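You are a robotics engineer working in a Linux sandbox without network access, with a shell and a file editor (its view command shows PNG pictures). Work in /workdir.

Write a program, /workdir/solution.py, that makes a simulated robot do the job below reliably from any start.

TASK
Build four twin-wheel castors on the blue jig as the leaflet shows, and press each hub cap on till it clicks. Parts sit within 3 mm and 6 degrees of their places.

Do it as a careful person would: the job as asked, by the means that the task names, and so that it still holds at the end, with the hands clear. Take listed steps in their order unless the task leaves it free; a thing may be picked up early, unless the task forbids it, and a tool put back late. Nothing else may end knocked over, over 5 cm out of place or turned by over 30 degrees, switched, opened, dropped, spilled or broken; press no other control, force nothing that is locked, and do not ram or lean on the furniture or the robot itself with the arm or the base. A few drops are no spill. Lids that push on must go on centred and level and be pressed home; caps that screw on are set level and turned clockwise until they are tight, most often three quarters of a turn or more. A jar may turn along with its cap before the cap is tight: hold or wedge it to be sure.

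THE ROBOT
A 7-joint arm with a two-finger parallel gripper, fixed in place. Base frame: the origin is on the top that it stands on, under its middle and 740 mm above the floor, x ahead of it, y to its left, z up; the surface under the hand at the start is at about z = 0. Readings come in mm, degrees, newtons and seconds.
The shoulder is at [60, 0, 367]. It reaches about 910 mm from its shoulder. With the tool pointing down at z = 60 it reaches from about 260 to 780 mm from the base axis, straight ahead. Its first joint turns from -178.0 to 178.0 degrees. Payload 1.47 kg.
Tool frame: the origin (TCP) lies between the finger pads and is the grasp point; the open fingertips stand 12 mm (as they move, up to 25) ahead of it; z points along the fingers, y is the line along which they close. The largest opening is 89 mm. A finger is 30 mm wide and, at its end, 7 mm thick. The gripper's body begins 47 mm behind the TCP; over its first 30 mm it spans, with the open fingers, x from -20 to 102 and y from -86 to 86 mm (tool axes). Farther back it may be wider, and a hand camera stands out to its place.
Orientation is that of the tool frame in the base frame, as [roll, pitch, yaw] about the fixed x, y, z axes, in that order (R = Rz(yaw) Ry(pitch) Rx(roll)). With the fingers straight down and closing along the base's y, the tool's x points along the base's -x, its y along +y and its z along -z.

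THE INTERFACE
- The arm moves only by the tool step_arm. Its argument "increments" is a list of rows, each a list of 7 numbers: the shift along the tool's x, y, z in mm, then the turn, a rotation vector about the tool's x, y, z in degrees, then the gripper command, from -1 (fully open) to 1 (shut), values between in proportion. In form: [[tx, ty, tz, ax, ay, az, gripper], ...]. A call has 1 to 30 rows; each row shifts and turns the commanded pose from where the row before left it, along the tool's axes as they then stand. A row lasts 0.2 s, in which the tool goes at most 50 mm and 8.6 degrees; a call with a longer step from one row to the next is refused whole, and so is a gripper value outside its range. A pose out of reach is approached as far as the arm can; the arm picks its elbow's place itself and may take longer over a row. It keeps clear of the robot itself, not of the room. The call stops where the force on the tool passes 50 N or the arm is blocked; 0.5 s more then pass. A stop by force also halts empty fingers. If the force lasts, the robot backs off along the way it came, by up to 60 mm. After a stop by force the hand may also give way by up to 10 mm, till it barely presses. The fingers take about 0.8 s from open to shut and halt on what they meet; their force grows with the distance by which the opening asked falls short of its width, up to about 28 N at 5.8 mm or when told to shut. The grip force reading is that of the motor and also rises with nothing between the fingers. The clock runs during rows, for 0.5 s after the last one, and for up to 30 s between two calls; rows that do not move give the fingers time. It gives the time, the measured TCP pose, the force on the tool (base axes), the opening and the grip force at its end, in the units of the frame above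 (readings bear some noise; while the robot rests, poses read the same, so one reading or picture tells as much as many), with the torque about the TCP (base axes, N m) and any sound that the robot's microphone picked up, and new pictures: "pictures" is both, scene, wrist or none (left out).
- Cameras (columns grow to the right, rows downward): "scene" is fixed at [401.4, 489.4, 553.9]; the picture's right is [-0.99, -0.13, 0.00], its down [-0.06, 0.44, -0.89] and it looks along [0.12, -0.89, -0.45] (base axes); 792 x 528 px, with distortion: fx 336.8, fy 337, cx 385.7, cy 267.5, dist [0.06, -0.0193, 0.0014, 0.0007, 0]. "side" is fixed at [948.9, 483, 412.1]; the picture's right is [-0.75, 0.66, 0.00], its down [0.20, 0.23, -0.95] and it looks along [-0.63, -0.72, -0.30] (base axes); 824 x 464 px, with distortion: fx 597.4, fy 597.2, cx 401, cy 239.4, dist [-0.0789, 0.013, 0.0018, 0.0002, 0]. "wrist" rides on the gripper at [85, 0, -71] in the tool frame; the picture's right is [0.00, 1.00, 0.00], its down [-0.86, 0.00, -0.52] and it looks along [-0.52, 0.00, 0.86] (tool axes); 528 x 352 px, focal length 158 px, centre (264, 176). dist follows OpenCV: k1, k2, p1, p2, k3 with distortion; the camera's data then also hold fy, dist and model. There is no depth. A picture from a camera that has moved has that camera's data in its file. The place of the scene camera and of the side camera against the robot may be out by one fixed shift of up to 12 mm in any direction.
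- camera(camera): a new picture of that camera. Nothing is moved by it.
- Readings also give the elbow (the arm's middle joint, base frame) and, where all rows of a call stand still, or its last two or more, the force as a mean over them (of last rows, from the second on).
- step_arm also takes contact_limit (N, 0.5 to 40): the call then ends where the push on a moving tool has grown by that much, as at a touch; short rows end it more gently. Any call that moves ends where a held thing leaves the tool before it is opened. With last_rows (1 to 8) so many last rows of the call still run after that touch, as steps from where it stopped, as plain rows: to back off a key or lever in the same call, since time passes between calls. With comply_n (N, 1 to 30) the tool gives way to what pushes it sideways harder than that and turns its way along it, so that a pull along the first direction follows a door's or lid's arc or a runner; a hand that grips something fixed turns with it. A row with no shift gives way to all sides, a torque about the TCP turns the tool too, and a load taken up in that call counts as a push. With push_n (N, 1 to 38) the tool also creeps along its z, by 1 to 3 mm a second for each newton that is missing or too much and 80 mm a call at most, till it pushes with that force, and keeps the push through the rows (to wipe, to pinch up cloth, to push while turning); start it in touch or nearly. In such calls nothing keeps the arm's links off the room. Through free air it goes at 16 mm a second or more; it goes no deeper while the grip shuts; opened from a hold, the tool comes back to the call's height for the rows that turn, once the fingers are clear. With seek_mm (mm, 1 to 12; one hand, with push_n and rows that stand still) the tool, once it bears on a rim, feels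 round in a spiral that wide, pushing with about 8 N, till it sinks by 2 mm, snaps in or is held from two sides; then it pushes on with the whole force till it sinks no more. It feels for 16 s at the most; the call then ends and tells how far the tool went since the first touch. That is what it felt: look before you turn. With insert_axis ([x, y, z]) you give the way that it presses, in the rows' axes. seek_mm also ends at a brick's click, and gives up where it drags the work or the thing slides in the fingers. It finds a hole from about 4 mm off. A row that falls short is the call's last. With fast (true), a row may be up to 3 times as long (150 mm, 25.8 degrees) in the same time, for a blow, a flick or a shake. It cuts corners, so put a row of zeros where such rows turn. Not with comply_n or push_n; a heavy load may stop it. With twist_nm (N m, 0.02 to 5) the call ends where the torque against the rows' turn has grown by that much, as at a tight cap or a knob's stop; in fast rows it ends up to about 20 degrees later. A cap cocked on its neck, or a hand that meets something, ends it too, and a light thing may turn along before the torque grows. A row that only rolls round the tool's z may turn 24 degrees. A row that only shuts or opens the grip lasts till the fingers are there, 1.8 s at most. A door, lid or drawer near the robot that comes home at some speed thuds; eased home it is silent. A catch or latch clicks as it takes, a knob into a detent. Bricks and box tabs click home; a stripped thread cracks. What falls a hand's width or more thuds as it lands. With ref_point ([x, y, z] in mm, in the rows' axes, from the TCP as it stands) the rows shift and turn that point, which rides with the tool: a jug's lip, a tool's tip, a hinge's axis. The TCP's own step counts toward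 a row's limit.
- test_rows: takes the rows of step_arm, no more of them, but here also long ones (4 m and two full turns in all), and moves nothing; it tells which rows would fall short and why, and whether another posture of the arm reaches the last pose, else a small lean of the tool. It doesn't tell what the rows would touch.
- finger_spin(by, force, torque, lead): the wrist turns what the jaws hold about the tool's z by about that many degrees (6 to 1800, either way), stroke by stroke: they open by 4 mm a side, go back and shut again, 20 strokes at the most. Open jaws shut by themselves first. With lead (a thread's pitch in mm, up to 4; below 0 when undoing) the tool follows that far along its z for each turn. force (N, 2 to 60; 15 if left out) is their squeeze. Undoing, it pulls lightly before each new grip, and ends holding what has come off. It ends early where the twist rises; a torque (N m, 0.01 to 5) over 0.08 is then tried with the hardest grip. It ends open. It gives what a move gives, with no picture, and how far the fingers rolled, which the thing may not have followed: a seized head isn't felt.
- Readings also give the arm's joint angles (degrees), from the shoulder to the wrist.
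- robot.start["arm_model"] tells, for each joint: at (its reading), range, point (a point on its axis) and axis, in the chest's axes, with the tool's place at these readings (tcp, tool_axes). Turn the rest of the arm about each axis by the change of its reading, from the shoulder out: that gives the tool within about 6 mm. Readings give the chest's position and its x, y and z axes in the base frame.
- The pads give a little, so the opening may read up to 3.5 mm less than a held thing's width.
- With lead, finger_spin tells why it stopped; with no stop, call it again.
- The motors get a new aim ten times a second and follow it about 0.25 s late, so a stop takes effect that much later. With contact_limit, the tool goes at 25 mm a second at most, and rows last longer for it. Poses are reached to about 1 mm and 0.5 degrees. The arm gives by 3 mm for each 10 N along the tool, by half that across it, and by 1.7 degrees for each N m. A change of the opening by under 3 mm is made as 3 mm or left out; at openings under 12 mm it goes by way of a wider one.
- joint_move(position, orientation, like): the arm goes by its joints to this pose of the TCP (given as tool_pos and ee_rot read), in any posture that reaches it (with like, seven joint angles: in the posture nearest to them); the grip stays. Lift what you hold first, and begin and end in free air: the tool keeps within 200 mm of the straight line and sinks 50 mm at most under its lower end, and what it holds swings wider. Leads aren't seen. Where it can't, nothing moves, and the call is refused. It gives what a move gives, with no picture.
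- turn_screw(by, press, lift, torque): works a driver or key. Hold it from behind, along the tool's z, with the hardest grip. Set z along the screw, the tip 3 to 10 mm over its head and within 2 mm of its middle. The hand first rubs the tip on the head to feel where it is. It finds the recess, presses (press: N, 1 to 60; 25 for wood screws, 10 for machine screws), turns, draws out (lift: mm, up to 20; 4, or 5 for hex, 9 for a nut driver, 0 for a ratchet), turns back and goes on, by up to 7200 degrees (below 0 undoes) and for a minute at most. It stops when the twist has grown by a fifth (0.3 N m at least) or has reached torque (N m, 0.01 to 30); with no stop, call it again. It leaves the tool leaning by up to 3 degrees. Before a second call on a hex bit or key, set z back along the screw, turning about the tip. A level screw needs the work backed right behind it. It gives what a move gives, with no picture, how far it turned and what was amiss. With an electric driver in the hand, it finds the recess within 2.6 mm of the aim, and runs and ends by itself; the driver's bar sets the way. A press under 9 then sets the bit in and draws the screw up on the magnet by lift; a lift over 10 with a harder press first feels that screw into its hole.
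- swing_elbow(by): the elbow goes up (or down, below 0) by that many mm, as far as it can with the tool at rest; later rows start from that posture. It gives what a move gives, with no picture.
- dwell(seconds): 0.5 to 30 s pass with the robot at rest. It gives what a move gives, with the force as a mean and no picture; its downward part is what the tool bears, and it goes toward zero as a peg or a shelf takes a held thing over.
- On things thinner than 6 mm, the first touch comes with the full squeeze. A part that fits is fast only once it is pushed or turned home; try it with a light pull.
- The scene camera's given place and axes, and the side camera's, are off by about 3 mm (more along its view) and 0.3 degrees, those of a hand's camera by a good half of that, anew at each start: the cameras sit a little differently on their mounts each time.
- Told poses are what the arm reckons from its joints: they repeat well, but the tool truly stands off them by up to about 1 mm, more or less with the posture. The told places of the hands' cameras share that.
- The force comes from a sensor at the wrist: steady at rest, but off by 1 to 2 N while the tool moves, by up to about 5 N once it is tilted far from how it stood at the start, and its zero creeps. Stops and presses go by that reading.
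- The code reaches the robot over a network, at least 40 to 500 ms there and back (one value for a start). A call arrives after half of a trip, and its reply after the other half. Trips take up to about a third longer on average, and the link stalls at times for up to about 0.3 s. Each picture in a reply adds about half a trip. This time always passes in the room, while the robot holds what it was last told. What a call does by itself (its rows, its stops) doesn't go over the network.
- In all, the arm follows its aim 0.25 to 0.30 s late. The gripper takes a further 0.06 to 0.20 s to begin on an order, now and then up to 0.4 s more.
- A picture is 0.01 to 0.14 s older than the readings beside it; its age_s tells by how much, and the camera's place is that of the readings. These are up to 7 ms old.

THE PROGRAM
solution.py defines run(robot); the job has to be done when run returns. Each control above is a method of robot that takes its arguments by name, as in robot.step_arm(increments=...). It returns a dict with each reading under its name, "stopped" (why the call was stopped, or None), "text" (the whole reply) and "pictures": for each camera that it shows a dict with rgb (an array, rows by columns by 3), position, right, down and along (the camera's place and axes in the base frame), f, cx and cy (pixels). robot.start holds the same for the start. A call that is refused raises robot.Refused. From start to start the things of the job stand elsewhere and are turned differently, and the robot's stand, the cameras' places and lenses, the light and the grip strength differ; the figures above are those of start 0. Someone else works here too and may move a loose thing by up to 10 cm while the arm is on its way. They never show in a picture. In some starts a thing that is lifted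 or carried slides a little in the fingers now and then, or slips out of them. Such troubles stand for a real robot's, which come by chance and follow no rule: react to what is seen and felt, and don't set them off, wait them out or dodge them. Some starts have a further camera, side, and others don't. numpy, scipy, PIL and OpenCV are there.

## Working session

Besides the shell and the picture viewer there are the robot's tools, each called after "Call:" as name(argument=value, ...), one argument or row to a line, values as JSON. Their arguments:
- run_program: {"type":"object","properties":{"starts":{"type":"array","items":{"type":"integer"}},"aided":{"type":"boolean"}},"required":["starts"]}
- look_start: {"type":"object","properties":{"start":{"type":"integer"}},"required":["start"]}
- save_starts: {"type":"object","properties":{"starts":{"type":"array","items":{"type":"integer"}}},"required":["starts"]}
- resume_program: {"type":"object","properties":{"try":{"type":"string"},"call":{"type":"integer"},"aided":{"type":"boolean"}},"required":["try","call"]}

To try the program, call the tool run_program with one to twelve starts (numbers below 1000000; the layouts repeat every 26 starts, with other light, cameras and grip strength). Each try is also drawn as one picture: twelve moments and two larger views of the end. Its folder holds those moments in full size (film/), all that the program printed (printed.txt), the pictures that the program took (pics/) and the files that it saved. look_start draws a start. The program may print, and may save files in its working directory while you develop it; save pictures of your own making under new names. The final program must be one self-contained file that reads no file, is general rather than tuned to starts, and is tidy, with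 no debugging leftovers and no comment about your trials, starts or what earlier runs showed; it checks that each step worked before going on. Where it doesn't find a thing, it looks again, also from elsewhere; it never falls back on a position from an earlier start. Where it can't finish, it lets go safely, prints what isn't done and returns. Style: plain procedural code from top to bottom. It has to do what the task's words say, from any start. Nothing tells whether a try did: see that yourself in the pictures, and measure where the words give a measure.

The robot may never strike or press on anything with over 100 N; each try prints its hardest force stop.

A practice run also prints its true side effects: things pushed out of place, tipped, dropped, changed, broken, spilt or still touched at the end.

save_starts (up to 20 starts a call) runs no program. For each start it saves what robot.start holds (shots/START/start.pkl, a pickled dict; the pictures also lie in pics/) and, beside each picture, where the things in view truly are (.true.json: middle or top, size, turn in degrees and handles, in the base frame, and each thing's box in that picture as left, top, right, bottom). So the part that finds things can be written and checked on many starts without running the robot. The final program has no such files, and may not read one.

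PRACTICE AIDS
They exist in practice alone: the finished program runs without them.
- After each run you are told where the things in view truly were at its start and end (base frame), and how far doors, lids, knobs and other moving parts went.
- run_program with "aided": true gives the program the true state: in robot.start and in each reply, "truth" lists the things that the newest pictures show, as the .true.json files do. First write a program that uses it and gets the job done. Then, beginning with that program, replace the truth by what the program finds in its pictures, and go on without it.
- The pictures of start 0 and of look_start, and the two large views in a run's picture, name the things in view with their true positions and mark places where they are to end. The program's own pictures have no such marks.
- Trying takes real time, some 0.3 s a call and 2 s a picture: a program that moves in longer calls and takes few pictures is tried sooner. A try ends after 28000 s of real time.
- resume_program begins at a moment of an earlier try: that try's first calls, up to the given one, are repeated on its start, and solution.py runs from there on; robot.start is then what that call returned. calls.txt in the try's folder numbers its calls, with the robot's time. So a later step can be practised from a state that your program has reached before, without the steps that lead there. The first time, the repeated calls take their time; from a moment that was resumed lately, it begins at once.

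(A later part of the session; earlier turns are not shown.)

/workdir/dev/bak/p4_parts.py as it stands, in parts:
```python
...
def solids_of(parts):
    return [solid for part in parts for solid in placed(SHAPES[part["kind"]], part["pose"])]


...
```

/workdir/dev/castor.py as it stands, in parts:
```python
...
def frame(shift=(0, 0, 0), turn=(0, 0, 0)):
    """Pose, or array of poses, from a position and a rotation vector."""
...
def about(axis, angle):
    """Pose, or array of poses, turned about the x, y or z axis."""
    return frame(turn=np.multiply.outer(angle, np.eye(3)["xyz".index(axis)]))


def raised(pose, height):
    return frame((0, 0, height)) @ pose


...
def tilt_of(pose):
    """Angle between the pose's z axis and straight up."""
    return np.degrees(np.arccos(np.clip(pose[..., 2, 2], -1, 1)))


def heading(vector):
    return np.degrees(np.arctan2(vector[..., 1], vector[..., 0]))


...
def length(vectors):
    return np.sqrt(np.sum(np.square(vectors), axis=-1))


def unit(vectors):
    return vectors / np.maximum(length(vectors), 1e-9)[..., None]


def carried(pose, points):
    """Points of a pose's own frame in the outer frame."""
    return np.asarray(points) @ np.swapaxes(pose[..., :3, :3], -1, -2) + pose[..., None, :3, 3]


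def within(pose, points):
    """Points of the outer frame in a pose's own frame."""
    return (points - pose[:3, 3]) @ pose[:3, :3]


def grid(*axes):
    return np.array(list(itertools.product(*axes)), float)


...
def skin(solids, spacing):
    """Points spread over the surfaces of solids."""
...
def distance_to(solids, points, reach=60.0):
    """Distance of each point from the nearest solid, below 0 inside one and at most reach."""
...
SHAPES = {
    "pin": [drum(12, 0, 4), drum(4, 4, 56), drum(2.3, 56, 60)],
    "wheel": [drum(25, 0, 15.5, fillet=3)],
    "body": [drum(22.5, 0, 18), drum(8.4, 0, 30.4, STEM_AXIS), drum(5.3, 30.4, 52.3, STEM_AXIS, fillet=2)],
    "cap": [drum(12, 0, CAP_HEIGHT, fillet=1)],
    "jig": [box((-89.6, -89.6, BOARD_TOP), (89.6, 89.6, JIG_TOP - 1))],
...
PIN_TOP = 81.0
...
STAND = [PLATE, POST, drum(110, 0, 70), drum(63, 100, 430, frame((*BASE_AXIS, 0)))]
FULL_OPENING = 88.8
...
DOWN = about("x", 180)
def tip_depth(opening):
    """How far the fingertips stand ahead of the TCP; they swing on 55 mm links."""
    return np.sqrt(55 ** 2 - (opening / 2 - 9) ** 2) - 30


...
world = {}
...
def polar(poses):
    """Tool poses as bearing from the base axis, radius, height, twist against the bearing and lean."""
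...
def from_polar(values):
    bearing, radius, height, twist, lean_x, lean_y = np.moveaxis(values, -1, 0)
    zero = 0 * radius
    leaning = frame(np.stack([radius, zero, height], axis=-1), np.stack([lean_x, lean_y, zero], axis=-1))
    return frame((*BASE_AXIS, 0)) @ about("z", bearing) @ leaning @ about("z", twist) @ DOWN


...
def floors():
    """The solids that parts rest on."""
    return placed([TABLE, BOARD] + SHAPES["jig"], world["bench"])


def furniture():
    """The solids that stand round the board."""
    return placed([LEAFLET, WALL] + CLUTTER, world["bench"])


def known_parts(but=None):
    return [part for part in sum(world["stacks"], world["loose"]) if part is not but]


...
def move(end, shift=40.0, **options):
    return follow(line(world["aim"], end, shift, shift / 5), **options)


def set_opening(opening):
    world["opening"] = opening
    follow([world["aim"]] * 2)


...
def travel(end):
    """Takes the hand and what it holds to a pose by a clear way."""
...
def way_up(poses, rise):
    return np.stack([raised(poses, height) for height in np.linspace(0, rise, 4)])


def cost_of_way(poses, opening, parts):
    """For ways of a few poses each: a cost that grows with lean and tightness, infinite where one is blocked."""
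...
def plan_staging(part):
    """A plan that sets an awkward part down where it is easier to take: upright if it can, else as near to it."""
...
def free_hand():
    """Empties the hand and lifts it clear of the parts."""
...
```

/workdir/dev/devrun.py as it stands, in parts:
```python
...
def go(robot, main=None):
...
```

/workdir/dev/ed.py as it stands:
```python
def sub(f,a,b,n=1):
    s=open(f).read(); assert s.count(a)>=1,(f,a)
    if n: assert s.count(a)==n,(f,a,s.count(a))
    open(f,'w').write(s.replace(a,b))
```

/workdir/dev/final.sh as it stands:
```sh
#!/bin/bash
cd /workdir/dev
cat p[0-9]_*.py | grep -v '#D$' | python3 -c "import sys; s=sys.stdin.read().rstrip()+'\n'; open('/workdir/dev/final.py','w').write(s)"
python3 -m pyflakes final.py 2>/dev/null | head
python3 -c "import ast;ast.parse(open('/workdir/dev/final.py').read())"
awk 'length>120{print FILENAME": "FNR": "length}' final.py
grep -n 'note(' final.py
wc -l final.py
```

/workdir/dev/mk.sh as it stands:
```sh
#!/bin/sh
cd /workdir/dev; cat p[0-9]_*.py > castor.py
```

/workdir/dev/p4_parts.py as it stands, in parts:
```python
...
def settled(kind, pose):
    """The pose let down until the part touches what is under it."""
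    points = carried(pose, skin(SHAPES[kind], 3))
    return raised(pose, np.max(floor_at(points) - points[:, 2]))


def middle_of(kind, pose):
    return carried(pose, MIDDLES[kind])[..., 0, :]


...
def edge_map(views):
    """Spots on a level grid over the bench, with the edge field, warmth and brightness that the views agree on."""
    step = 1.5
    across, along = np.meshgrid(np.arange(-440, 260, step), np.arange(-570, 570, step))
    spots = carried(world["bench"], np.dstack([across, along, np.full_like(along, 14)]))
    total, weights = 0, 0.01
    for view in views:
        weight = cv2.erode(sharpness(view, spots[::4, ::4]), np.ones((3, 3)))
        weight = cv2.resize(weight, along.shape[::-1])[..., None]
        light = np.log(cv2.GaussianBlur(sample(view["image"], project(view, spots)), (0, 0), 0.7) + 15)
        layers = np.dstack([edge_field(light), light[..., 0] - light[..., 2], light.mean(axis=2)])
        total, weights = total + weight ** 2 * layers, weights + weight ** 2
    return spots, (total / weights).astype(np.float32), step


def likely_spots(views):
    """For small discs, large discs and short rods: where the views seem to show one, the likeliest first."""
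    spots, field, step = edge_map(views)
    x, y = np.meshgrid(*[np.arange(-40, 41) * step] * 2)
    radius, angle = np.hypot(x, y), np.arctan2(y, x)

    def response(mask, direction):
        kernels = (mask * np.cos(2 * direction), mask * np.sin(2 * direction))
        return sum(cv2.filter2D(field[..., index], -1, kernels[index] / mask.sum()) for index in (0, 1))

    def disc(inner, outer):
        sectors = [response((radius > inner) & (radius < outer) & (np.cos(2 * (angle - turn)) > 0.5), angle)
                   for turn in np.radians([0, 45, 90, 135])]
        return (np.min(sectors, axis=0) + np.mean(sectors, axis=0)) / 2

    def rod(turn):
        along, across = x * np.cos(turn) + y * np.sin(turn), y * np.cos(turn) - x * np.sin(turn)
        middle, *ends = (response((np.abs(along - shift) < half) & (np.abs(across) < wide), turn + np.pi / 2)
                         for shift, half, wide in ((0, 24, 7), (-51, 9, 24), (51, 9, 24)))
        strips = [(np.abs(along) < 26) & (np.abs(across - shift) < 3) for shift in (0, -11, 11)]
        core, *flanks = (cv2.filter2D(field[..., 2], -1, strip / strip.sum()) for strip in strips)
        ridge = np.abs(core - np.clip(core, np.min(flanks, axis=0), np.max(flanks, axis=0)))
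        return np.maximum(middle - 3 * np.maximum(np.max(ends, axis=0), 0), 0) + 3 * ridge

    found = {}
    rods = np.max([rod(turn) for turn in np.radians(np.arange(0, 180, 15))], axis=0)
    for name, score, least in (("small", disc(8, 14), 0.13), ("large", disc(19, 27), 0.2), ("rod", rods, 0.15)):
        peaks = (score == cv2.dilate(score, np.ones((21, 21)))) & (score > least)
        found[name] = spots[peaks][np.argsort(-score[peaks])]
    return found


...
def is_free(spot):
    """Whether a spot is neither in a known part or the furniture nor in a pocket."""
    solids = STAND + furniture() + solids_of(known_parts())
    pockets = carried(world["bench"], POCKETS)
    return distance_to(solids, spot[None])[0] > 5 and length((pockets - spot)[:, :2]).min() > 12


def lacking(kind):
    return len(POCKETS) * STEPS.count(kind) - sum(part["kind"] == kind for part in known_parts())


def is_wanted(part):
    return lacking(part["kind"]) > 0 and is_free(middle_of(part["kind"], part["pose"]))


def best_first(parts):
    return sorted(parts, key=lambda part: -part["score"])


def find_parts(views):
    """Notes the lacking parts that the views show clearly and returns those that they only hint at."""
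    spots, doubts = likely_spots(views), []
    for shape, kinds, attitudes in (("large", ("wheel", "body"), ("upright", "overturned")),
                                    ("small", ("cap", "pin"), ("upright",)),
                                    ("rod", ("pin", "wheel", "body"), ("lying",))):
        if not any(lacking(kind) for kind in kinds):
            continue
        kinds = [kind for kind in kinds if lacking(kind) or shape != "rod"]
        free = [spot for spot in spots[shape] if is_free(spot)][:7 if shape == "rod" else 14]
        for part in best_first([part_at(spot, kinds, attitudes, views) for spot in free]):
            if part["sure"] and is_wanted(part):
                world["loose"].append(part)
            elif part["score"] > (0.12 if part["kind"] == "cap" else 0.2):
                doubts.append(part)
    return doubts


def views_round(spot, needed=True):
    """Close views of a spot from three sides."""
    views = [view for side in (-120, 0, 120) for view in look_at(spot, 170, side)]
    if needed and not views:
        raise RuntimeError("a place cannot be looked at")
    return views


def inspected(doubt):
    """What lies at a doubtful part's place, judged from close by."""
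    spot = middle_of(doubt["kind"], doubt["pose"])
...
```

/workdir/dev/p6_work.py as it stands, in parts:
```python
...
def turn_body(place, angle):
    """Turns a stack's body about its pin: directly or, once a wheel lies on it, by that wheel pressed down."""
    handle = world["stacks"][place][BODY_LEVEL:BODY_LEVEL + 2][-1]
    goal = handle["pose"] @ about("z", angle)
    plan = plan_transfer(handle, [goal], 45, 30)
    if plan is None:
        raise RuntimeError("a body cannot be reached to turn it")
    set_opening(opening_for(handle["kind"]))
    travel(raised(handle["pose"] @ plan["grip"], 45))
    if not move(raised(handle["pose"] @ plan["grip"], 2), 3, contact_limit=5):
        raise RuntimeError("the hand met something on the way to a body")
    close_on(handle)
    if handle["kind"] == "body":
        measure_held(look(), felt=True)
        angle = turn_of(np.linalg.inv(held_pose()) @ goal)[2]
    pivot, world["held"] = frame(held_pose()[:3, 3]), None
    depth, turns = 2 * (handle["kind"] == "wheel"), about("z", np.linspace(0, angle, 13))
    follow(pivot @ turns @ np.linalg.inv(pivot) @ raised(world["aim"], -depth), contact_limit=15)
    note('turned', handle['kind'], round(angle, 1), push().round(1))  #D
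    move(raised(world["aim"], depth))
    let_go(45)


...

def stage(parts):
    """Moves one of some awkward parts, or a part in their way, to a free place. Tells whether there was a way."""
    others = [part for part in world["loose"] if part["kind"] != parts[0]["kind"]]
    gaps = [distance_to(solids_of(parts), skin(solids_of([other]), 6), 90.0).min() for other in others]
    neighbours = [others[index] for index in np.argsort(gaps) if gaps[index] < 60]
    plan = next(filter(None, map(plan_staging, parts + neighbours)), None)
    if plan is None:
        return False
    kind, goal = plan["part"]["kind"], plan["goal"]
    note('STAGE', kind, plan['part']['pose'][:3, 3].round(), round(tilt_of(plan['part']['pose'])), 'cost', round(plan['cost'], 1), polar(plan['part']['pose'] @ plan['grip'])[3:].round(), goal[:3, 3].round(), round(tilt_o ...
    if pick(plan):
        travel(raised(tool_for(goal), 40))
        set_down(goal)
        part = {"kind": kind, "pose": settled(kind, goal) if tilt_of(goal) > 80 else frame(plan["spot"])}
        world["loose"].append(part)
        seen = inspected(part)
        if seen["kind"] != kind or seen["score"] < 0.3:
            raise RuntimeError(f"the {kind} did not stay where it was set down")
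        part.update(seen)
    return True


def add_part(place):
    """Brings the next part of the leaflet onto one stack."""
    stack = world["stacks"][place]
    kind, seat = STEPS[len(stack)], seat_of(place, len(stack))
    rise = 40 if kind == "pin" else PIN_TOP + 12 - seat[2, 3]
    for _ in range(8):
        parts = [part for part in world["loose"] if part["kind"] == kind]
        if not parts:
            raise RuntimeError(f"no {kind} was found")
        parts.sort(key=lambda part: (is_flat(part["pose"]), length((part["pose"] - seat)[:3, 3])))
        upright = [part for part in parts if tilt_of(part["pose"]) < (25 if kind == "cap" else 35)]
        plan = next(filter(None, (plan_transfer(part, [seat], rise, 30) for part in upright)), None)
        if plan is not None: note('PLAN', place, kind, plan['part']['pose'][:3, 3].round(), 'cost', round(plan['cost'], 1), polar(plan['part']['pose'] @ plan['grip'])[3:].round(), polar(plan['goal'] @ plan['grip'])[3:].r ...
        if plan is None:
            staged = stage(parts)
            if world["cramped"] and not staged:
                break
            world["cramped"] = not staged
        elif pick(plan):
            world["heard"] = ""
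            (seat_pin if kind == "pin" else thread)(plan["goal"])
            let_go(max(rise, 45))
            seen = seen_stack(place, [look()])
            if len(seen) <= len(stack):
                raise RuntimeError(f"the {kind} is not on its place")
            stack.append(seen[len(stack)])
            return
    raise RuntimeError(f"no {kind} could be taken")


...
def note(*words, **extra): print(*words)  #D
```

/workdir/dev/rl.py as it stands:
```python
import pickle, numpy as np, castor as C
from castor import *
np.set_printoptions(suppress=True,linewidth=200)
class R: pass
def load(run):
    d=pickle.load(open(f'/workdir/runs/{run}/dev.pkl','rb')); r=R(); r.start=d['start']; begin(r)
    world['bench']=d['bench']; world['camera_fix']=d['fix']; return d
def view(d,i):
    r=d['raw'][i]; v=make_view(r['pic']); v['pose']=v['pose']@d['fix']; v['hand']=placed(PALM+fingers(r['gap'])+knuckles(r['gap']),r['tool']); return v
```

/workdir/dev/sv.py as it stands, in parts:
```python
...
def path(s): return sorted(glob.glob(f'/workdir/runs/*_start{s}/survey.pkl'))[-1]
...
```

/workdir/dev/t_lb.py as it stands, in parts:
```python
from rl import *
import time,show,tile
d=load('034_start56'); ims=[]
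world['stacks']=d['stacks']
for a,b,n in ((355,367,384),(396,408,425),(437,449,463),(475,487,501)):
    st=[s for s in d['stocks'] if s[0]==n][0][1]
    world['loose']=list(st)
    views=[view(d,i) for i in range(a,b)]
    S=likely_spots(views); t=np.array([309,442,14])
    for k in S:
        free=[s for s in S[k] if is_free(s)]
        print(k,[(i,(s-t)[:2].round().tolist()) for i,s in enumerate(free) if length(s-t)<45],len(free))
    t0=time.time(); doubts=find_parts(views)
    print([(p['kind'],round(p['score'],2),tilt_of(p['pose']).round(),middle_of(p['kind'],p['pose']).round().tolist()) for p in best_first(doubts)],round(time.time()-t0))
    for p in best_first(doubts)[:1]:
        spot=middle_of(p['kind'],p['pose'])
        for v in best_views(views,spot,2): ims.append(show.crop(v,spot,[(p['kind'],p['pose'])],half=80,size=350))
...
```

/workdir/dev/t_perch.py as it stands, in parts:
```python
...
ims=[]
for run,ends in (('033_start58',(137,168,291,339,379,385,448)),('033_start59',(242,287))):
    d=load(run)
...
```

View /tmp/a.png

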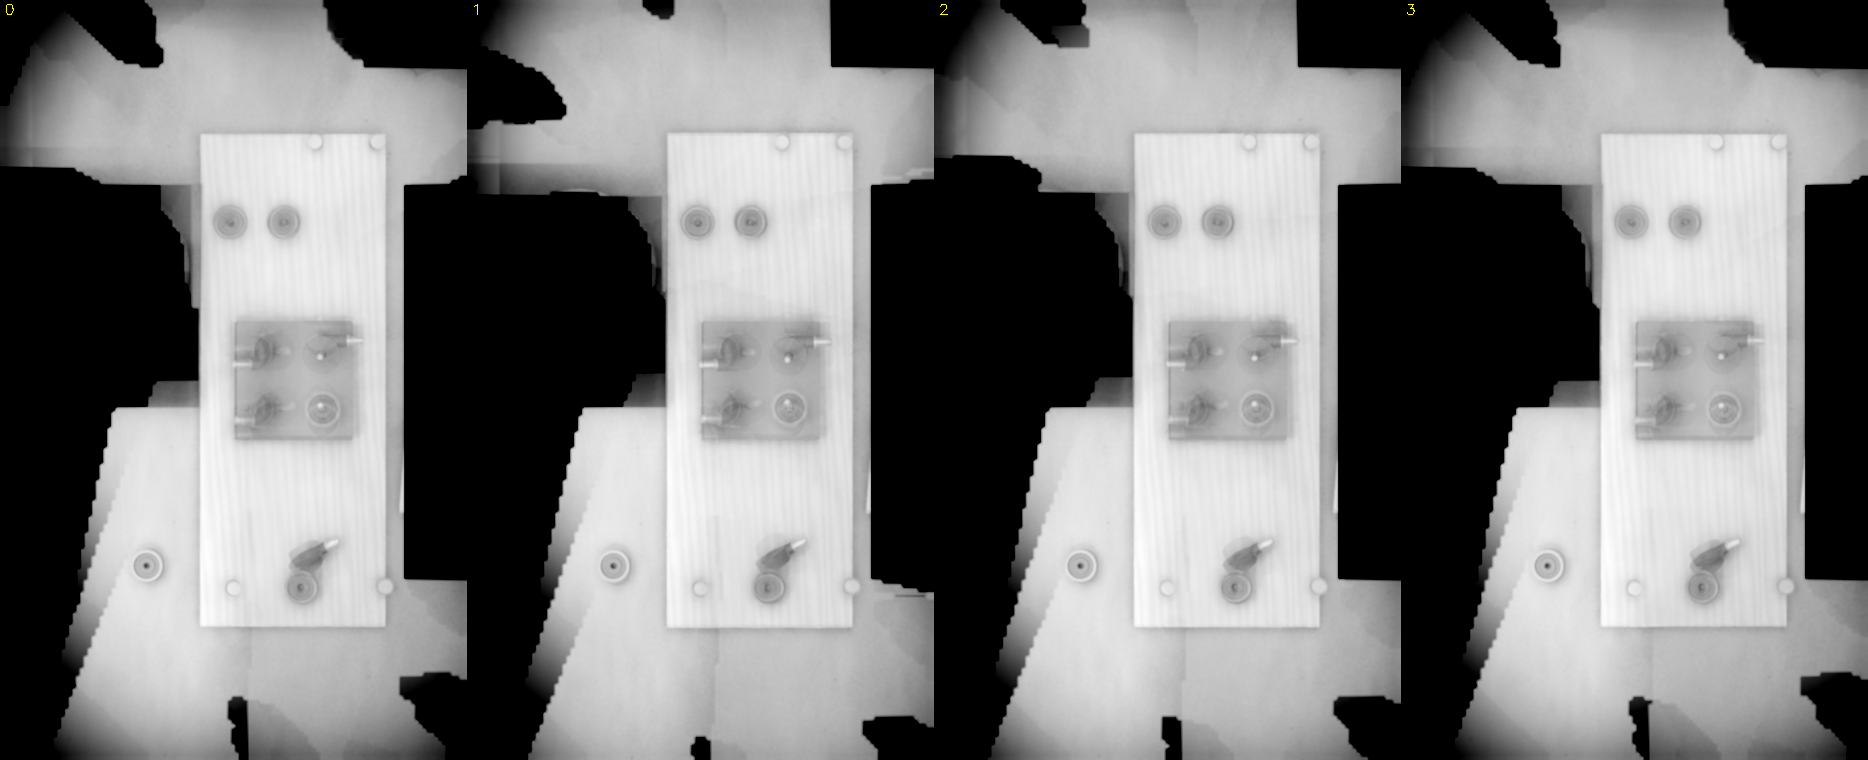

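```bash
cd /workdir/dev; python - <<'E'
from ed import sub
sub('p4_parts.py','light.mean(axis=2)])\n        total','5 - light.mean(axis=2)])\n        total')
sub('p4_parts.py','edge field, warmth and brightness that','edge field, warmth and darkness that')
sub('p4_parts.py','"""For small discs, large discs and short rods: where','"""For discs, short rods and dark blots: where')
sub('p4_parts.py','''    def disc(inner, outer):
''','''    def mean(layer, mask):
        return cv2.filter2D(field[..., layer], -1, mask / mask.sum())

    def disc(inner, outer):
''')
sub('p4_parts.py','''        strips = [(np.abs(along) < 26) & (np.abs(across - shift) < 3) for shift in (0, -11, 11)]
        core, *flanks = (cv2.filter2D(field[..., 2], -1, strip / strip.sum()) for strip in strips)
''','''        core, *flanks = (mean(2, (np.abs(along) < 26) & (np.abs(across - shift) < 3)) for shift in (0, -11, 11))
''')
sub('p4_parts.py','''    for name, score, least in (("small", disc(8, 14), 0.13), ("large", disc(19, 27), 0.2), ("rod", rods, 0.15)):
''','''    around = [mean(3, (np.abs(radius - 45) < 10) & (np.cos(angle - turn) > 0.92)) for turn in np.arange(8) * np.pi / 4]
    blots = mean(3, radius < 9) - np.sort(around, axis=0)[-3]
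    for name, score, least in (("small", disc(8, 14), 0.13), ("large", disc(19, 27), 0.2), ("rod", rods, 0.15),
                               ("blot", blots, 0.2)):
''')
sub('p4_parts.py','''    for shape, kinds, attitudes in (("large", ("wheel", "body"), ("upright", "overturned")),
                                    ("small", ("cap", "pin"), ("upright",)),
                                    ("rod", ("pin", "wheel", "body"), ("lying",))):
''','''    for shape, most, kinds, attitudes in (
            ("large", 14, ("wheel", "body"), ("upright", "overturned")), ("small", 14, ("cap", "pin"), ("upright",)),
            ("rod", 7, ("pin", "wheel"), ("lying",)), ("blot", 3, ("body",), ("lying",))):
''')
sub('p4_parts.py','[:7 if shape == "rod" else 14]','[:most]')
sub('p4_parts.py','''def is_wanted(part):
    return lacking(part["kind"]) > 0 and is_free(middle_of(part["kind"], part["pose"]))
''','''def is_wanted(part):
    """Whether a part is of a kind that is lacking and could be where it seems to be."""
    sunk = distance_to(solids_of(sum(world["stacks"], [])), skin(solids_of([part]), 4)).min() < -5
    return lacking(part["kind"]) > 0 and is_free(middle_of(part["kind"], part["pose"])) and not sunk
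''')
sub('t_lb.py','''        print(k,[(i''','''        if k=='blot': print([within(d['bench'],s)[:2].round().tolist() for s in free])
        print(k,[(i''')
sub('t_lb.py',"tilt_of(p['pose']).round(),middle","is_wanted(p),float(tilt_of(p['pose']).round()),middle")
sub('t_lb.py',"round(p['score'],2)","float(round(p['score'],2))")
E
./mk.sh; OMP_NUM_THREADS=1 python t_lb.py
```

```text
small [(12, [30.0, -28.0])] 25
large [] 2
rod [(11, [17.0, -19.0])] 44
[[34.0, 265.0], [-152.0, -166.0], [-203.0, 16.0], [-176.0, 22.0], [157.0, 78.0], [152.0, 150.0], [-285.0, -303.0], [182.0, -462.0], [157.0, -13.0], [148.0, -91.0], [70.0, -51.0], [146.0, -235.0], [55.0, 36.0], [143.0, 289.0], [-83.0, -61.0]]
blot [(0, [6.0, -7.0])] 15
[('body', 0.46, True, 83.0, [305.0, 438.0, 31.0]), ('body', 0.27, True, 180.0, [395.0, 518.0, 9.0]), ('body', 0.23, True, 0.0, [163.0, -176.0, 9.0])] 21
small [(2, [3.0, -7.0]), (9, [-16.0, 5.0])] 26
large [] 2
rod [(12, [-7.0, -16.0]), (13, [20.0, -19.0])] 52
[[34.0, 262.0], [-152.0, -144.0], [-153.0, -177.0], [-174.0, 22.0], [157.0, 79.0], [152.0, 157.0], [149.0, 183.0], [-251.0, -294.0], [-323.0, -285.0], [148.0, 249.0], [146.0, -112.0], [146.0, -91.0], [61.0, -67.0], [155.0, -7.0], [-440.0, -388.0], [185.0, -462.0], [-440.0, -334.0], [55.0, 34.0], [146.0, -240.0], [-171.0, -274.0], [145.0, 291.0], [-69.0, 378.0], [40.0, -378.0], [-83.0, -63.0], [-82.0, 70.0], [-137.0, -87.0]]
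blot [(0, [6.0, -10.0])] 26
[('body', 0.52, True, 84.0, [304.0, 437.0, 32.0]), ('body', 0.27, True, 180.0, [395.0, 519.0, 9.0]), ('body', 0.26, True, 89.0, [134.0, 25.0, 22.0]), ('body', 0.26, True, 0.0, [162.0, 518.0, 9.0])] 20
small [(11, [5.0, -4.0]), (20, [32.0, -26.0])] 26
large [] 1
rod [(10, [18.0, -17.0])] 46
[[-153.0, -172.0], [-152.0, -144.0], [34.0, 264.0], [-177.0, 25.0], [155.0, 99.0], [154.0, 141.0], [-258.0, -292.0], [148.0, -103.0], [61.0, -69.0], [182.0, -462.0], [155.0, -21.0], [146.0, -235.0], [-168.0, -280.0], [55.0, 34.0], [-83.0, -63.0], [-66.0, 376.0]]
blot [(2, [6.0, -8.0])] 16
[('body', 0.51, True, 86.0, [304.0, 438.0, 32.0]), ('body', 0.28, True, 0.0, [399.0, 515.0, 9.0]), ('body', 0.23, True, 91.0, [134.0, 31.0, 24.0])] 15
small [(15, [30.0, -26.0])] 25
large [] 1
rod [(12, [17.0, -22.0])] 50
[[34.0, 265.0], [-153.0, -148.0], [-153.0, -165.0], [-203.0, 15.0], [-177.0, 22.0], [152.0, 153.0], [155.0, 111.0], [157.0, 81.0], [-290.0, -303.0], [181.0, -462.0], [148.0, -93.0], [68.0, -51.0], [155.0, -15.0], [148.0, -237.0], [55.0, 36.0], [143.0, 289.0], [-168.0, -292.0], [-83.0, -61.0], [-83.0, 72.0]]
blot [(0, [6.0, -7.0])] 19
[('body', 0.4, True, 87.0, [305.0, 439.0, 31.0]), ('body', 0.29, True, 0.0, [399.0, 515.0, 9.0])] 16
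```

View /tmp/a.png

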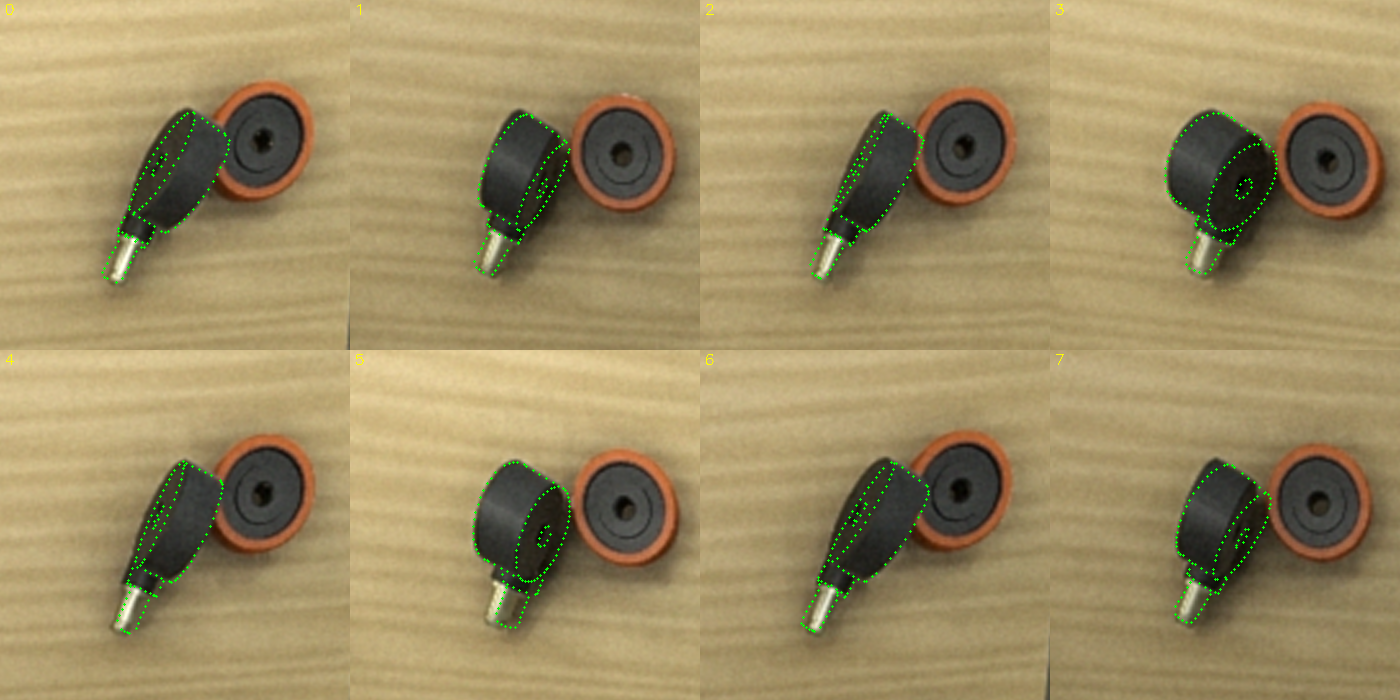

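```bash
cd /workdir/dev; python - <<'E'
from ed import sub
sub('p4_parts.py','("blot", 3,','("blot", 5,')
sub('p6_work.py','''def stage(parts):
''','''def confirm(part):
    """Looks whether a loose part is about where it was just put, and notes how it rests."""
    seen = inspected(part)
    if seen["kind"] != part["kind"] or seen["score"] < 0.3:
        raise RuntimeError(f"the {part['kind']} did not stay where it was put")
    part.update(seen)


def tip_over(part):
    """Tips a body that stands on its rim over with the shut fingertips. Tells whether there was a way."""
    if part["kind"] != "body" or abs(tilt_of(part["pose"]) - 90) > 30:
        return False
    middle, others = middle_of("body", part["pose"]), known_parts(part)
    side, twist, pitch = grid((1, -1), (90, -90), (0, -20, 20)).T
    ways = np.outer(-side, unit(part["pose"][:3, 2] * (1, 1, 0)))
    starts = frame(middle - 29 * ways + (0, 0, 10)) @ about("z", heading(ways) + twist) @ DOWN @ about("y", pitch)
    starts = starts @ frame((0, 0, -tip_depth(0)))
    ends, landings = frame(36 * ways) @ starts, middle + 32 * ways - (0, 0, 12)
    costs = cost_of_way(way_up(starts, 40), 0, known_parts()) + cost_of_way(way_up(ends, 40), 0, others)
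    costs += 30 * (side < 0) + 60 * (distance_to(STAND + furniture() + floors()[2:] + solids_of(others), landings) < 20)
    best = costs.argmin()
    note('TIP', part['pose'][:3, 3].round(), costs.round(), best)  #D
    if costs[best] == np.inf:
        return False
    set_opening(0)
    travel(raised(starts[best], 40))
    if move(starts[best], 3, contact_limit=4):
        move(ends[best], 3, contact_limit=8)
    move(raised(world["aim"], 50), 10)
    set_opening(FULL_OPENING)
    part["pose"] = settled("body", frame(landings[best]))
    confirm(part)
    return True


def stage(parts):
''')
sub('p6_work.py','''    if plan is None:
        return False
    kind, goal''','''    if plan is None:
        return any(map(tip_over, parts))
    kind, goal''')
sub('p6_work.py','''        world["loose"].append(part)
        seen = inspected(part)
        if seen["kind"] != kind or seen["score"] < 0.3:
            raise RuntimeError(f"the {kind} did not stay where it was set down")
        part.update(seen)
    return True
''','''        world["loose"].append(part)
        confirm(part)
    return True


def clear_way(kind, seat):
    """Moves away the loose parts that lie where a part has to come down to its seat."""
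    way = carried(way_up(seat, 45), skin(SHAPES[kind], 6))
    for _ in range(5):
        strays = [part for part in world["loose"] if distance_to(solids_of([part]), way).min() < 8]
        if strays: note('STRAYS', [(part['kind'], round(part['score'], 2)) for part in strays])  #D
        if not strays:
            break
        world["cramped"] = not stage(strays)
    world["cramped"] = False
''')
sub('p6_work.py','''    rise = 40 if kind == "pin" else PIN_TOP + 12 - seat[2, 3]
    for _ in range(8):
''','''    rise = 40 if kind == "pin" else PIN_TOP + 12 - seat[2, 3]
    clear_way(kind, seat)
    for _ in range(8):
''')
E
./mk.sh; ./final.sh
cat > t_sunk.py <<'E'
from rl import *
import glob
for f in sorted(glob.glob('/workdir/runs/03[34]*/dev.pkl')):
    run=f.split('/')[-2]; d=load(run); stacks=None
    for e in d['log']:
        if e[1]=='insp':
            (a,b),_,dd,p=e
            m=middle_of(p['kind'],p['pose']); pos=within(d['bench'],m)
            if np.abs(pos[:2]).max()>125 or p['score']<0.25: continue
            T=[x for r in d['raw'][a:b] for x in (r.get('truth') or [])]
            x=min(T,key=lambda x:length(np.array(x['centre'])-m))
            sunk=distance_to(solids_of(known),skin(solids_of([p]),4)).min() if known else 99
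            print(run,b,p['kind'],pos.round(),round(p['score'],2),tilt_of(p['pose']).round(),'sunk',round(sunk,1),x['name'],length(np.array(x['centre'])-m).round())
        else:
            known=[q for q in e[3] if np.abs(np.abs(within(d['bench'],q['pose'][:3,3])[:2])-46).max()<4]
E
OMP_NUM_THREADS=1 python t_sunk.py
```

```text
1654 final.py
033_start58 172 body [ 67. -46.  18.] 0.26 0.0 sunk -1.6 orange wheel 25.0
033_start58 175 wheel [ 44. -86.  50.] 0.26 90.0 sunk 6.9 axle pin 40.0
033_start58 181 wheel [-46.  46.  33.] 0.8 0.0 sunk -3.5 orange wheel 1.0
033_start58 195 body [ 66. -47.  18.] 0.26 0.0 sunk -1.6 orange wheel 25.0
033_start58 238 wheel [ 42. -87.  50.] 0.29 86.0 sunk 6.8 axle pin 41.0
033_start58 241 wheel [-44. -60.  17.] 0.31 0.0 sunk -0.5 orange wheel 22.0
033_start58 244 body [ 66. -47.  18.] 0.25 0.0 sunk -1.6 orange wheel 25.0
033_start59 326 wheel [29. 86. 51.] 0.31 92.0 sunk 7.3 orange wheel 7.0
033_start59 329 wheel [ 52. -74.  50.] 0.26 87.0 sunk -4.4 axle pin 28.0
033_start59 335 wheel [-40. -74.  52.] 0.3 91.0 sunk -3.6 axle pin 28.0
033_start59 350 body [-51.  67.  18.] 0.34 0.0 sunk -2.0 orange wheel 26.0
033_start59 353 wheel [29. 70. 49.] 0.31 90.0 sunk -5.9 orange wheel 9.0
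034_start53 88 pin [-76.  28.  33.] 0.44 99.0 sunk 60.0 axle pin 3.0
034_start53 123 pin [-75.  28.  33.] 0.47 99.0 sunk 60.0 axle pin 3.0
034_start53 160 pin [-76.  28.  33.] 0.42 99.0 sunk 60.0 axle pin 3.0
034_start53 359 body [ 66. -53.  18.] 0.25 180.0 sunk -2.0 orange wheel 26.0
034_start56 168 wheel [-94. -41.  49.] 0.3 89.0 sunk 15.6 axle pin 46.0
034_start56 219 wheel [-93. -40.  50.] 0.31 90.0 sunk 14.1 axle pin 45.0
```

```bash
cd /workdir/dev; python - <<'E'
from ed import sub
sub('p4_parts.py','''    """Whether a part is of a kind that is lacking and could be where it seems to be."""
    sunk = distance_to(solids_of(sum(world["stacks"], [])), skin(solids_of([part]), 4)).min() < -5
''','')
sub('p4_parts.py',' and not sunk','')
s=open('t_perch.py').read().replace("(('033_start58',(137,168,291,339,379,385,448)),('033_start59',(242,287)))","(('034_start53',(272,367,452,455,492)),('034_start56',(49,161,212,235,301,335)),('033_start58',(137,291,339,379)))")
open('t_perch.py','w').write(s)
E
./mk.sh; OMP_NUM_THREADS=1 python t_perch.py &
cat > t_lb3.py <<'E'
from rl import *
import time
d=load('034_start56'); world['stacks']=d['stacks']
world['loose']=list([s for s in d['stocks'] if s[0]==425][0][1]); world['aim']=from_polar(np.array([0,400,300,0,0,0.]))
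p=best_first(find_parts([view(d,i) for i in range(396,408)]))[0]; world['loose'].append(p)
print('up in body frame',p['pose'][2,:3].round(2),heading(-p['pose'][2,:2]))
t=time.time(); pl=plan_staging(p); print(pl and (pl['cost'],tilt_of(pl['goal']),polar(p['pose']@pl['grip']).round()),time.time()-t)
class Stop(Exception): pass
def stop(*a): raise Stop()
C.set_opening=stop
try: print(tip_over(p))
except Stop: pass
E
OMP_NUM_THREADS=1 python t_lb3.py; wait
```

```text
up in body frame [0.   0.99 0.1 ] -90.0185114485965
None 0.1994476318359375
TIP [309. 445.  31.] [71. 87. 88. 72. 88. 88. 48. 64. 64. 47. 63. 63.] 9
034_start53 272 wheel 0.58 -> wheel 0.85 0.0 orange wheel [1.2 0.2 1.8] 7
034_start53 367 wheel 0.6 -> wheel 0.85 1.0 orange wheel [ 1.2 -0.4  1.9] 7
034_start53 452 wheel 0.7 -> wheel 0.7 0.0 orange wheel [ 0.9 -0.3  0.3] 7
034_start53 455 body 0.65 -> body 0.65 23.0 castor body [1.9 0.1 1.3] 7
034_start53 492 body 0.68 -> body 0.68 180.0 castor body [0.3 0.7 0. ] 7
034_start56 49 wheel 0.54 -> wheel 0.54 0.0 orange wheel [-1.   0.3  0.3] 7
034_start56 161 wheel 0.56 -> wheel 0.81 0.0 orange wheel [-0.7  0.8  1.2] 7
034_start56 212 wheel 0.58 -> wheel 0.83 0.0 orange wheel [-0.6  0.7  1.2] 7
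034_start56 235 wheel 0.33 -> body 0.2 180.0 orange wheel [ 10.8 -20.4   8. ] 12
034_start56 301 wheel 0.82 -> wheel 0.82 19.0 orange wheel [-1.   0.   0.4] 7
034_start56 335 body 0.61 -> body 0.61 22.0 castor body [-0.7  0.4 -0.1] 7
033_start58 137 wheel 0.44 -> wheel 0.79 28.0 orange wheel [ 1.4 -0.6  0.8] 11
033_start58 291 body 0.4 -> body 0.65 26.0 castor body [ 1.5 -1.1  1.3] 7
033_start58 339 wheel 0.72 -> wheel 0.72 0.0 orange wheel [ 0.6 -0.5  0.3] 7
033_start58 379 wheel 0.51 -> wheel 0.84 23.0 orange wheel [ 0.2 -0.1  0.9] 7
```

```bash
cd /workdir/runs; head -3 034_start56/calls.txt; tail -3 034_start56/calls.txt; grep -n -m3 ' 36[34][0-9]\.' 034_start56/calls.txt; awk '$1>3628 && $1<3650' 034_start56/replies.txt | cut -c1-120;  awk '$1>590 && $1<606' 034_start53/replies.txt | cut -c1-120; grep ' 36[34][0-9]\.' 034_start56/calls.txt; grep ' 59[0-9]\.\| 60[0-5]\.' 034_start53/calls.txt
```

```text
1 1.2 s step_arm
2 2.5 s step_arm
3 6.7 s joint_move
2743 5065.6 s step_arm
2744 5066.8 s step_arm
2745 5068.1 s step_arm
1959:1959 3631.4 s step_arm
1960:1960 3632.5 s step_arm
1961:1961 3634.3 s step_arm
3629.9 rows 5 {} pos [347.4, 412.4, 80.8] F [0.2, -0.6, -0.7] gap 45.1 J [55.3, 30.7, -0.2, 121.0, 0.1, 27.9, 75.2] stop
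3631.4 rows 2 {} pos [295.2, 453.4, 90.3] F [0.8, -0.7, -0.8] gap 45.1 J [62.3, 30.4, 0.3, 119.3, -0.6, 30.0, 83.2] stop
3632.5 rows 1 {} pos [294.7, 453.6, 90.1] F [0.1, -0.5, -0.8] gap 45.1 J [62.3, 30.4, 0.4, 119.3, -0.5, 30.0, 83.2] stop
3634.3 rows 2 {} pos [294.5, 453.6, 90.0] F [0.0, -0.8, -0.3] gap 72.0 J [62.1, 30.5, 0.5, 119.1, -0.4, 30.3, 82.9] stop
3635.7 rows 2 {} pos [294.4, 453.4, 139.8] F [0.1, -1.0, -0.4] gap 72.0 J [62.0, 23.8, 0.7, 119.3, -0.3, 36.8, 82.9] sto
3637.9 rows 2 {} pos [294.6, 453.8, 140.7] F [0.0, -0.8, -0.3] gap 0.0 J [62.0, 23.8, 0.7, 119.2, -0.3, 36.9, 82.9] stop
3639.7 rows 2 {} pos [294.6, 453.8, 140.6] F [0.0, -0.8, -0.3] gap 8.0 J [62.0, 23.8, 0.7, 119.2, -0.3, 36.9, 82.9] stop
3641.0 rows 2 {'contact_limit': 20} pos [294.8, 453.7, 150.0] F [-0.1, -0.5, -0.3] gap 8.0 J [61.9, 22.6, 0.7, 119.1, -0
3642.2 rows 1 {'contact_limit': 20} pos [294.8, 453.7, 149.6] F [0.0, -0.5, -0.3] gap 8.0 J [61.9, 22.7, 0.7, 119.0, -0.
3644.4 rows 2 {} pos [294.8, 453.7, 149.7] F [-0.1, -0.4, -0.4] gap 88.8 J [61.9, 22.7, 0.7, 119.0, -0.3, 38.2, 82.9] st
3646.6 joint pos [264.5, 308.3, 150.4] F [-0.1, -0.7, 0.0] J [59.8, 1.4, -3.5, 149.5, 0.8, 29.1, 97.0] off [ 3. -0. -4.]
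3648.3 joint pos [231.7, 164.7, 151.7] F [0.0, -0.5, 0.0] J [42.3, -25.6, 1.8, 175.0, 2.1, 30.5, 126.7] off [-2. -0.  2.
3649.5 rows 1 {} pos [230.7, 165.3, 151.3] F [-0.1, -0.5, -0.3] gap 88.8 J [42.3, -25.5, 2.6, 175.0, 1.9, 30.6, 127.7] s
 591.2 rows 1 {} pos [460.1, 128.9, 124.4] F [0.3, -0.2, -0.8] gap 8.1 J [17.6, 13.4, 0.3, 139.0, 0.1, 27.9, 2.8] stop N
 592.5 rows 1 {} pos [459.9, 129.0, 124.3] F [0.2, 0.0, -0.8] gap 8.1 J [17.6, 13.4, 0.3, 139.1, 0.1, 27.9, 2.8] stop No
 593.7 rows 1 {} pos [461.1, 124.2, 124.3] F [0.1, 0.0, -0.7] gap 8.1 J [17.4, 13.4, -0.1, 139.2, -0.7, 27.7, 2.5] stop 
 595.3 rows 8 {'contact_limit': 4} pos [461.3, 124.2, 110.8] F [0.0, 0.1, -0.6] gap 0.0 J [17.4, 15.7, -0.1, 139.1, -0.8
 597.2 rows 2 {} pos [461.4, 124.2, 110.9] F [0.0, 0.2, -0.2] gap 8.1 J [17.4, 15.6, -0.1, 139.1, -0.8, 25.6, 2.6] stop 
 599.8 rows 8 {'contact_limit': 20} pos [461.8, 124.5, 150.2] F [0.2, 0.0, -0.4] gap 8.1 J [17.3, 9.4, 0.0, 138.9, -0.7,
 601.1 rows 1 {'contact_limit': 20} pos [461.7, 124.5, 150.0] F [0.2, 0.1, -0.5] gap 8.1 J [17.3, 9.4, 0.0, 138.8, -0.7,
 603.3 rows 2 {} pos [461.7, 124.5, 149.9] F [0.5, 0.0, -0.6] gap 88.8 J [17.3, 9.4, 0.0, 138.8, -0.7, 32.1, 2.5] stop N
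 605.5 joint pos [438.0, 107.3, 142.0] F [0.2, 0.1, -0.5] J [17.5, 5.5, -2.5, 147.0, 9.8, 25.3, 32.7] off [ 3. -0. -3.] 
1959 3631.4 s step_arm
1960 3632.5 s step_arm
1961 3634.3 s step_arm
1962 3635.7 s step_arm
1963 3637.9 s step_arm
1964 3639.7 s step_arm
1965 3641.0 s step_arm
1966 3642.2 s step_arm
1967 3644.4 s step_arm
1968 3646.6 s joint_move
1969 3648.3 s joint_move
1970 3649.5 s step_arm
1971 3649.9 s camera
314 591.2 s step_arm
315 592.5 s step_arm
316 593.7 s step_arm
317 595.3 s step_arm
318 597.2 s step_arm
319 599.8 s step_arm
320 601.1 s step_arm
321 603.3 s step_arm
322 605.5 s joint_move
```

```bash
cd /workdir/dev; cat > resume.py <<'E'
import sys, pickle, numpy as np
sys.path.insert(0,'/workdir/dev')
import devrun, castor as C
RUNS={3644:('034_start56',(3,3,3,2),1),603:('034_start53',(1,0,0,0),2)}
class Done(Exception): pass
def main(robot):
    run,heights,more=RUNS[min(RUNS,key=lambda t:abs(t-robot.start['time']))]
    d=pickle.load(open(f'/workdir/runs/{run}/dev.pkl','rb')); del d['raw']
    for k in ('arm_model','chest position'): robot.start.setdefault(k,d['start'][k])
    begin=C.begin
    def b(r):
        begin(r); C.world.update(bench=d['bench'],camera_fix=d['fix'],stacks=[s[:h] for s,h in zip(d['stacks'],heights)]); C.world['opening']=r.start['finger_gap']; C.free_hand()
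    C.begin=b
    add=C.add_part
    def a(place):
        add(place)
        if len(sum(C.world['stacks'],[]))>=sum(heights)+more: raise Done()
    C.add_part=a
    try: C.run(robot)
    except Done: print('recovered')
def run(robot): devrun.go(robot,main)
E
cp resume.py ../solution.py
```

```text
(no output)
```

Call:
resume_program(
  try="034_start53",
  call=321,
  aided=true,
)

```text
start 53: the program ran to its end; ended at 995 s after 212 calls; force stops 0; side effects: none; picture: runs/035_start53/film.png
truly, at the start (base frame, mm): axle pin middle [607.0, 354.0, 39.0], turned -151.0 degrees; orange wheel middle [479.0, 274.0, 17.0], turned -57.0 degrees; orange wheel middle [559.0, 184.0, 17.0], turned -135.0 degrees; castor body middle [627.0, 115.0, 18.0], turned -135.0 degrees; axle pin middle [163.0, -99.0, 39.0], turned -135.0 degrees; orange wheel middle [238.0, 124.0, 8.0], turned 67.0 degrees; orange wheel middle [339.0, -35.0, 17.0], turned -135.0 degrees; castor body middle [420.0, -126.0, 18.0], turned -62.0 degrees; axle pin middle [614.0, 410.0, 39.0], turned 44.0 degrees; orange wheel middle [560.0, 298.0, 17.0], turned -135.0 degrees; orange wheel middle [711.0, 144.0, 17.0], turned -59.0 degrees; castor body middle [738.0, 239.0, 18.0], turned 45.0 degrees; axle pin middle [255.0, -154.0, 39.0], turned -122.0 degrees; orange wheel middle [225.0, -37.0, 17.0], turned -135.0 degrees; orange wheel middle [281.0, -93.0, 17.0], turned -135.0 degrees; castor body middle [345.0, -167.0, 18.0], turned -135.0 degrees
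truly, at the end (base frame, mm): axle pin middle [287.0, -232.0, 17.0], turned 134.0 degrees; orange wheel middle [479.0, 274.0, 17.0], turned -57.0 degrees; orange wheel middle [559.0, 184.0, 17.0], turned -135.0 degrees; castor body middle [627.0, 115.0, 18.0], turned -135.0 degrees; axle pin middle [460.0, -1.0, 51.0], turned -135.0 degrees; orange wheel middle [238.0, 124.0, 8.0], turned 67.0 degrees; orange wheel middle [339.0, -35.0, 17.0], turned -135.0 degrees; castor body middle [420.0, -126.0, 18.0], turned -62.0 degrees; axle pin middle [460.0, 128.0, 51.0], turned -93.0 degrees; orange wheel middle [560.0, 298.0, 17.0], turned -135.0 degrees; orange wheel middle [711.0, 144.0, 17.0], turned -59.0 degrees; castor body middle [738.0, 239.0, 18.0], turned 45.0 degrees; axle pin middle [395.0, 64.0, 51.0], turned -62.0 degrees; orange wheel middle [225.0, -37.0, 17.0], turned -135.0 degrees; orange wheel middle [281.0, -93.0, 17.0], turned -135.0 degrees; castor body middle [346.0, -166.0, 18.0], turned -136.0 degrees
recovered
stacks [1, 1, 1, 0] cpu 60 views 33 calls 179
```

Call:
resume_program(
  try="034_start56",
  call=1967,
  aided=true,
)

```text
start 56: the program ran to its end; ended at 3936 s after 148 calls; force stops 0; side effects: none; picture: runs/036_start56/film.png
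truly, at the start (base frame, mm): axle pin middle [167.0, 538.0, 39.0], turned -163.0 degrees; orange wheel middle [185.0, 325.0, 17.0], turned -90.0 degrees; orange wheel middle [293.0, 481.0, 17.0], turned -177.0 degrees; castor body middle [362.0, 324.0, 18.0], turned -90.0 degrees; axle pin middle [185.0, -155.0, 39.0], turned -90.0 degrees; orange wheel middle [196.0, 36.0, 17.0], turned -103.0 degrees; orange wheel middle [265.0, 15.0, 17.0], turned -90.0 degrees; castor body middle [375.0, 17.0, 18.0], turned 100.0 degrees; axle pin middle [322.0, 582.0, 8.0], turned -164.0 degrees; orange wheel middle [176.0, 418.0, 17.0], turned -135.0 degrees; orange wheel middle [276.0, 342.0, 17.0], turned 33.0 degrees; castor body middle [362.0, 412.0, 18.0], turned -90.0 degrees; axle pin middle [269.0, -161.0, 39.0], turned 60.0 degrees; orange wheel middle [185.0, -67.0, 17.0], turned -90.0 degrees; orange wheel middle [265.0, -67.0, 17.0], turned -90.0 degrees; castor body middle [362.0, -74.0, 18.0], turned -90.0 degrees
truly, at the end (base frame, mm): axle pin middle [234.0, 216.0, 51.0], turned -179.0 degrees; orange wheel middle [59.0, 448.0, 8.0], turned -169.0 degrees; orange wheel middle [242.0, 590.0, 8.0], turned -178.0 degrees; castor body middle [219.0, 216.0, 50.0], turned 91.0 degrees; axle pin middle [234.0, 125.0, 51.0], turned -14.0 degrees; orange wheel middle [234.0, 125.0, 33.0], turned -103.0 degrees; orange wheel middle [325.0, 125.0, 33.0], turned -60.0 degrees; castor body middle [218.0, 126.0, 50.0], turned 89.0 degrees; axle pin middle [326.0, 217.0, 51.0], turned 171.0 degrees; orange wheel middle [326.0, 217.0, 33.0], turned -120.0 degrees; orange wheel middle [235.0, 215.0, 33.0], turned 49.0 degrees; castor body middle [342.0, 217.0,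 50.0], turned -90.0 degrees; axle pin middle [325.0, 125.0, 51.0], turned 134.0 degrees; orange wheel middle [185.0, -67.0, 17.0], turned -90.0 degrees; orange wheel middle [265.0, -67.0, 17.0], turned -90.0 degrees; castor body middle [341.0, 124.0, 50.0], turned -91.0 degrees
recovered
stacks [3, 3, 3, 3] cpu 57 views 25 calls 123
```

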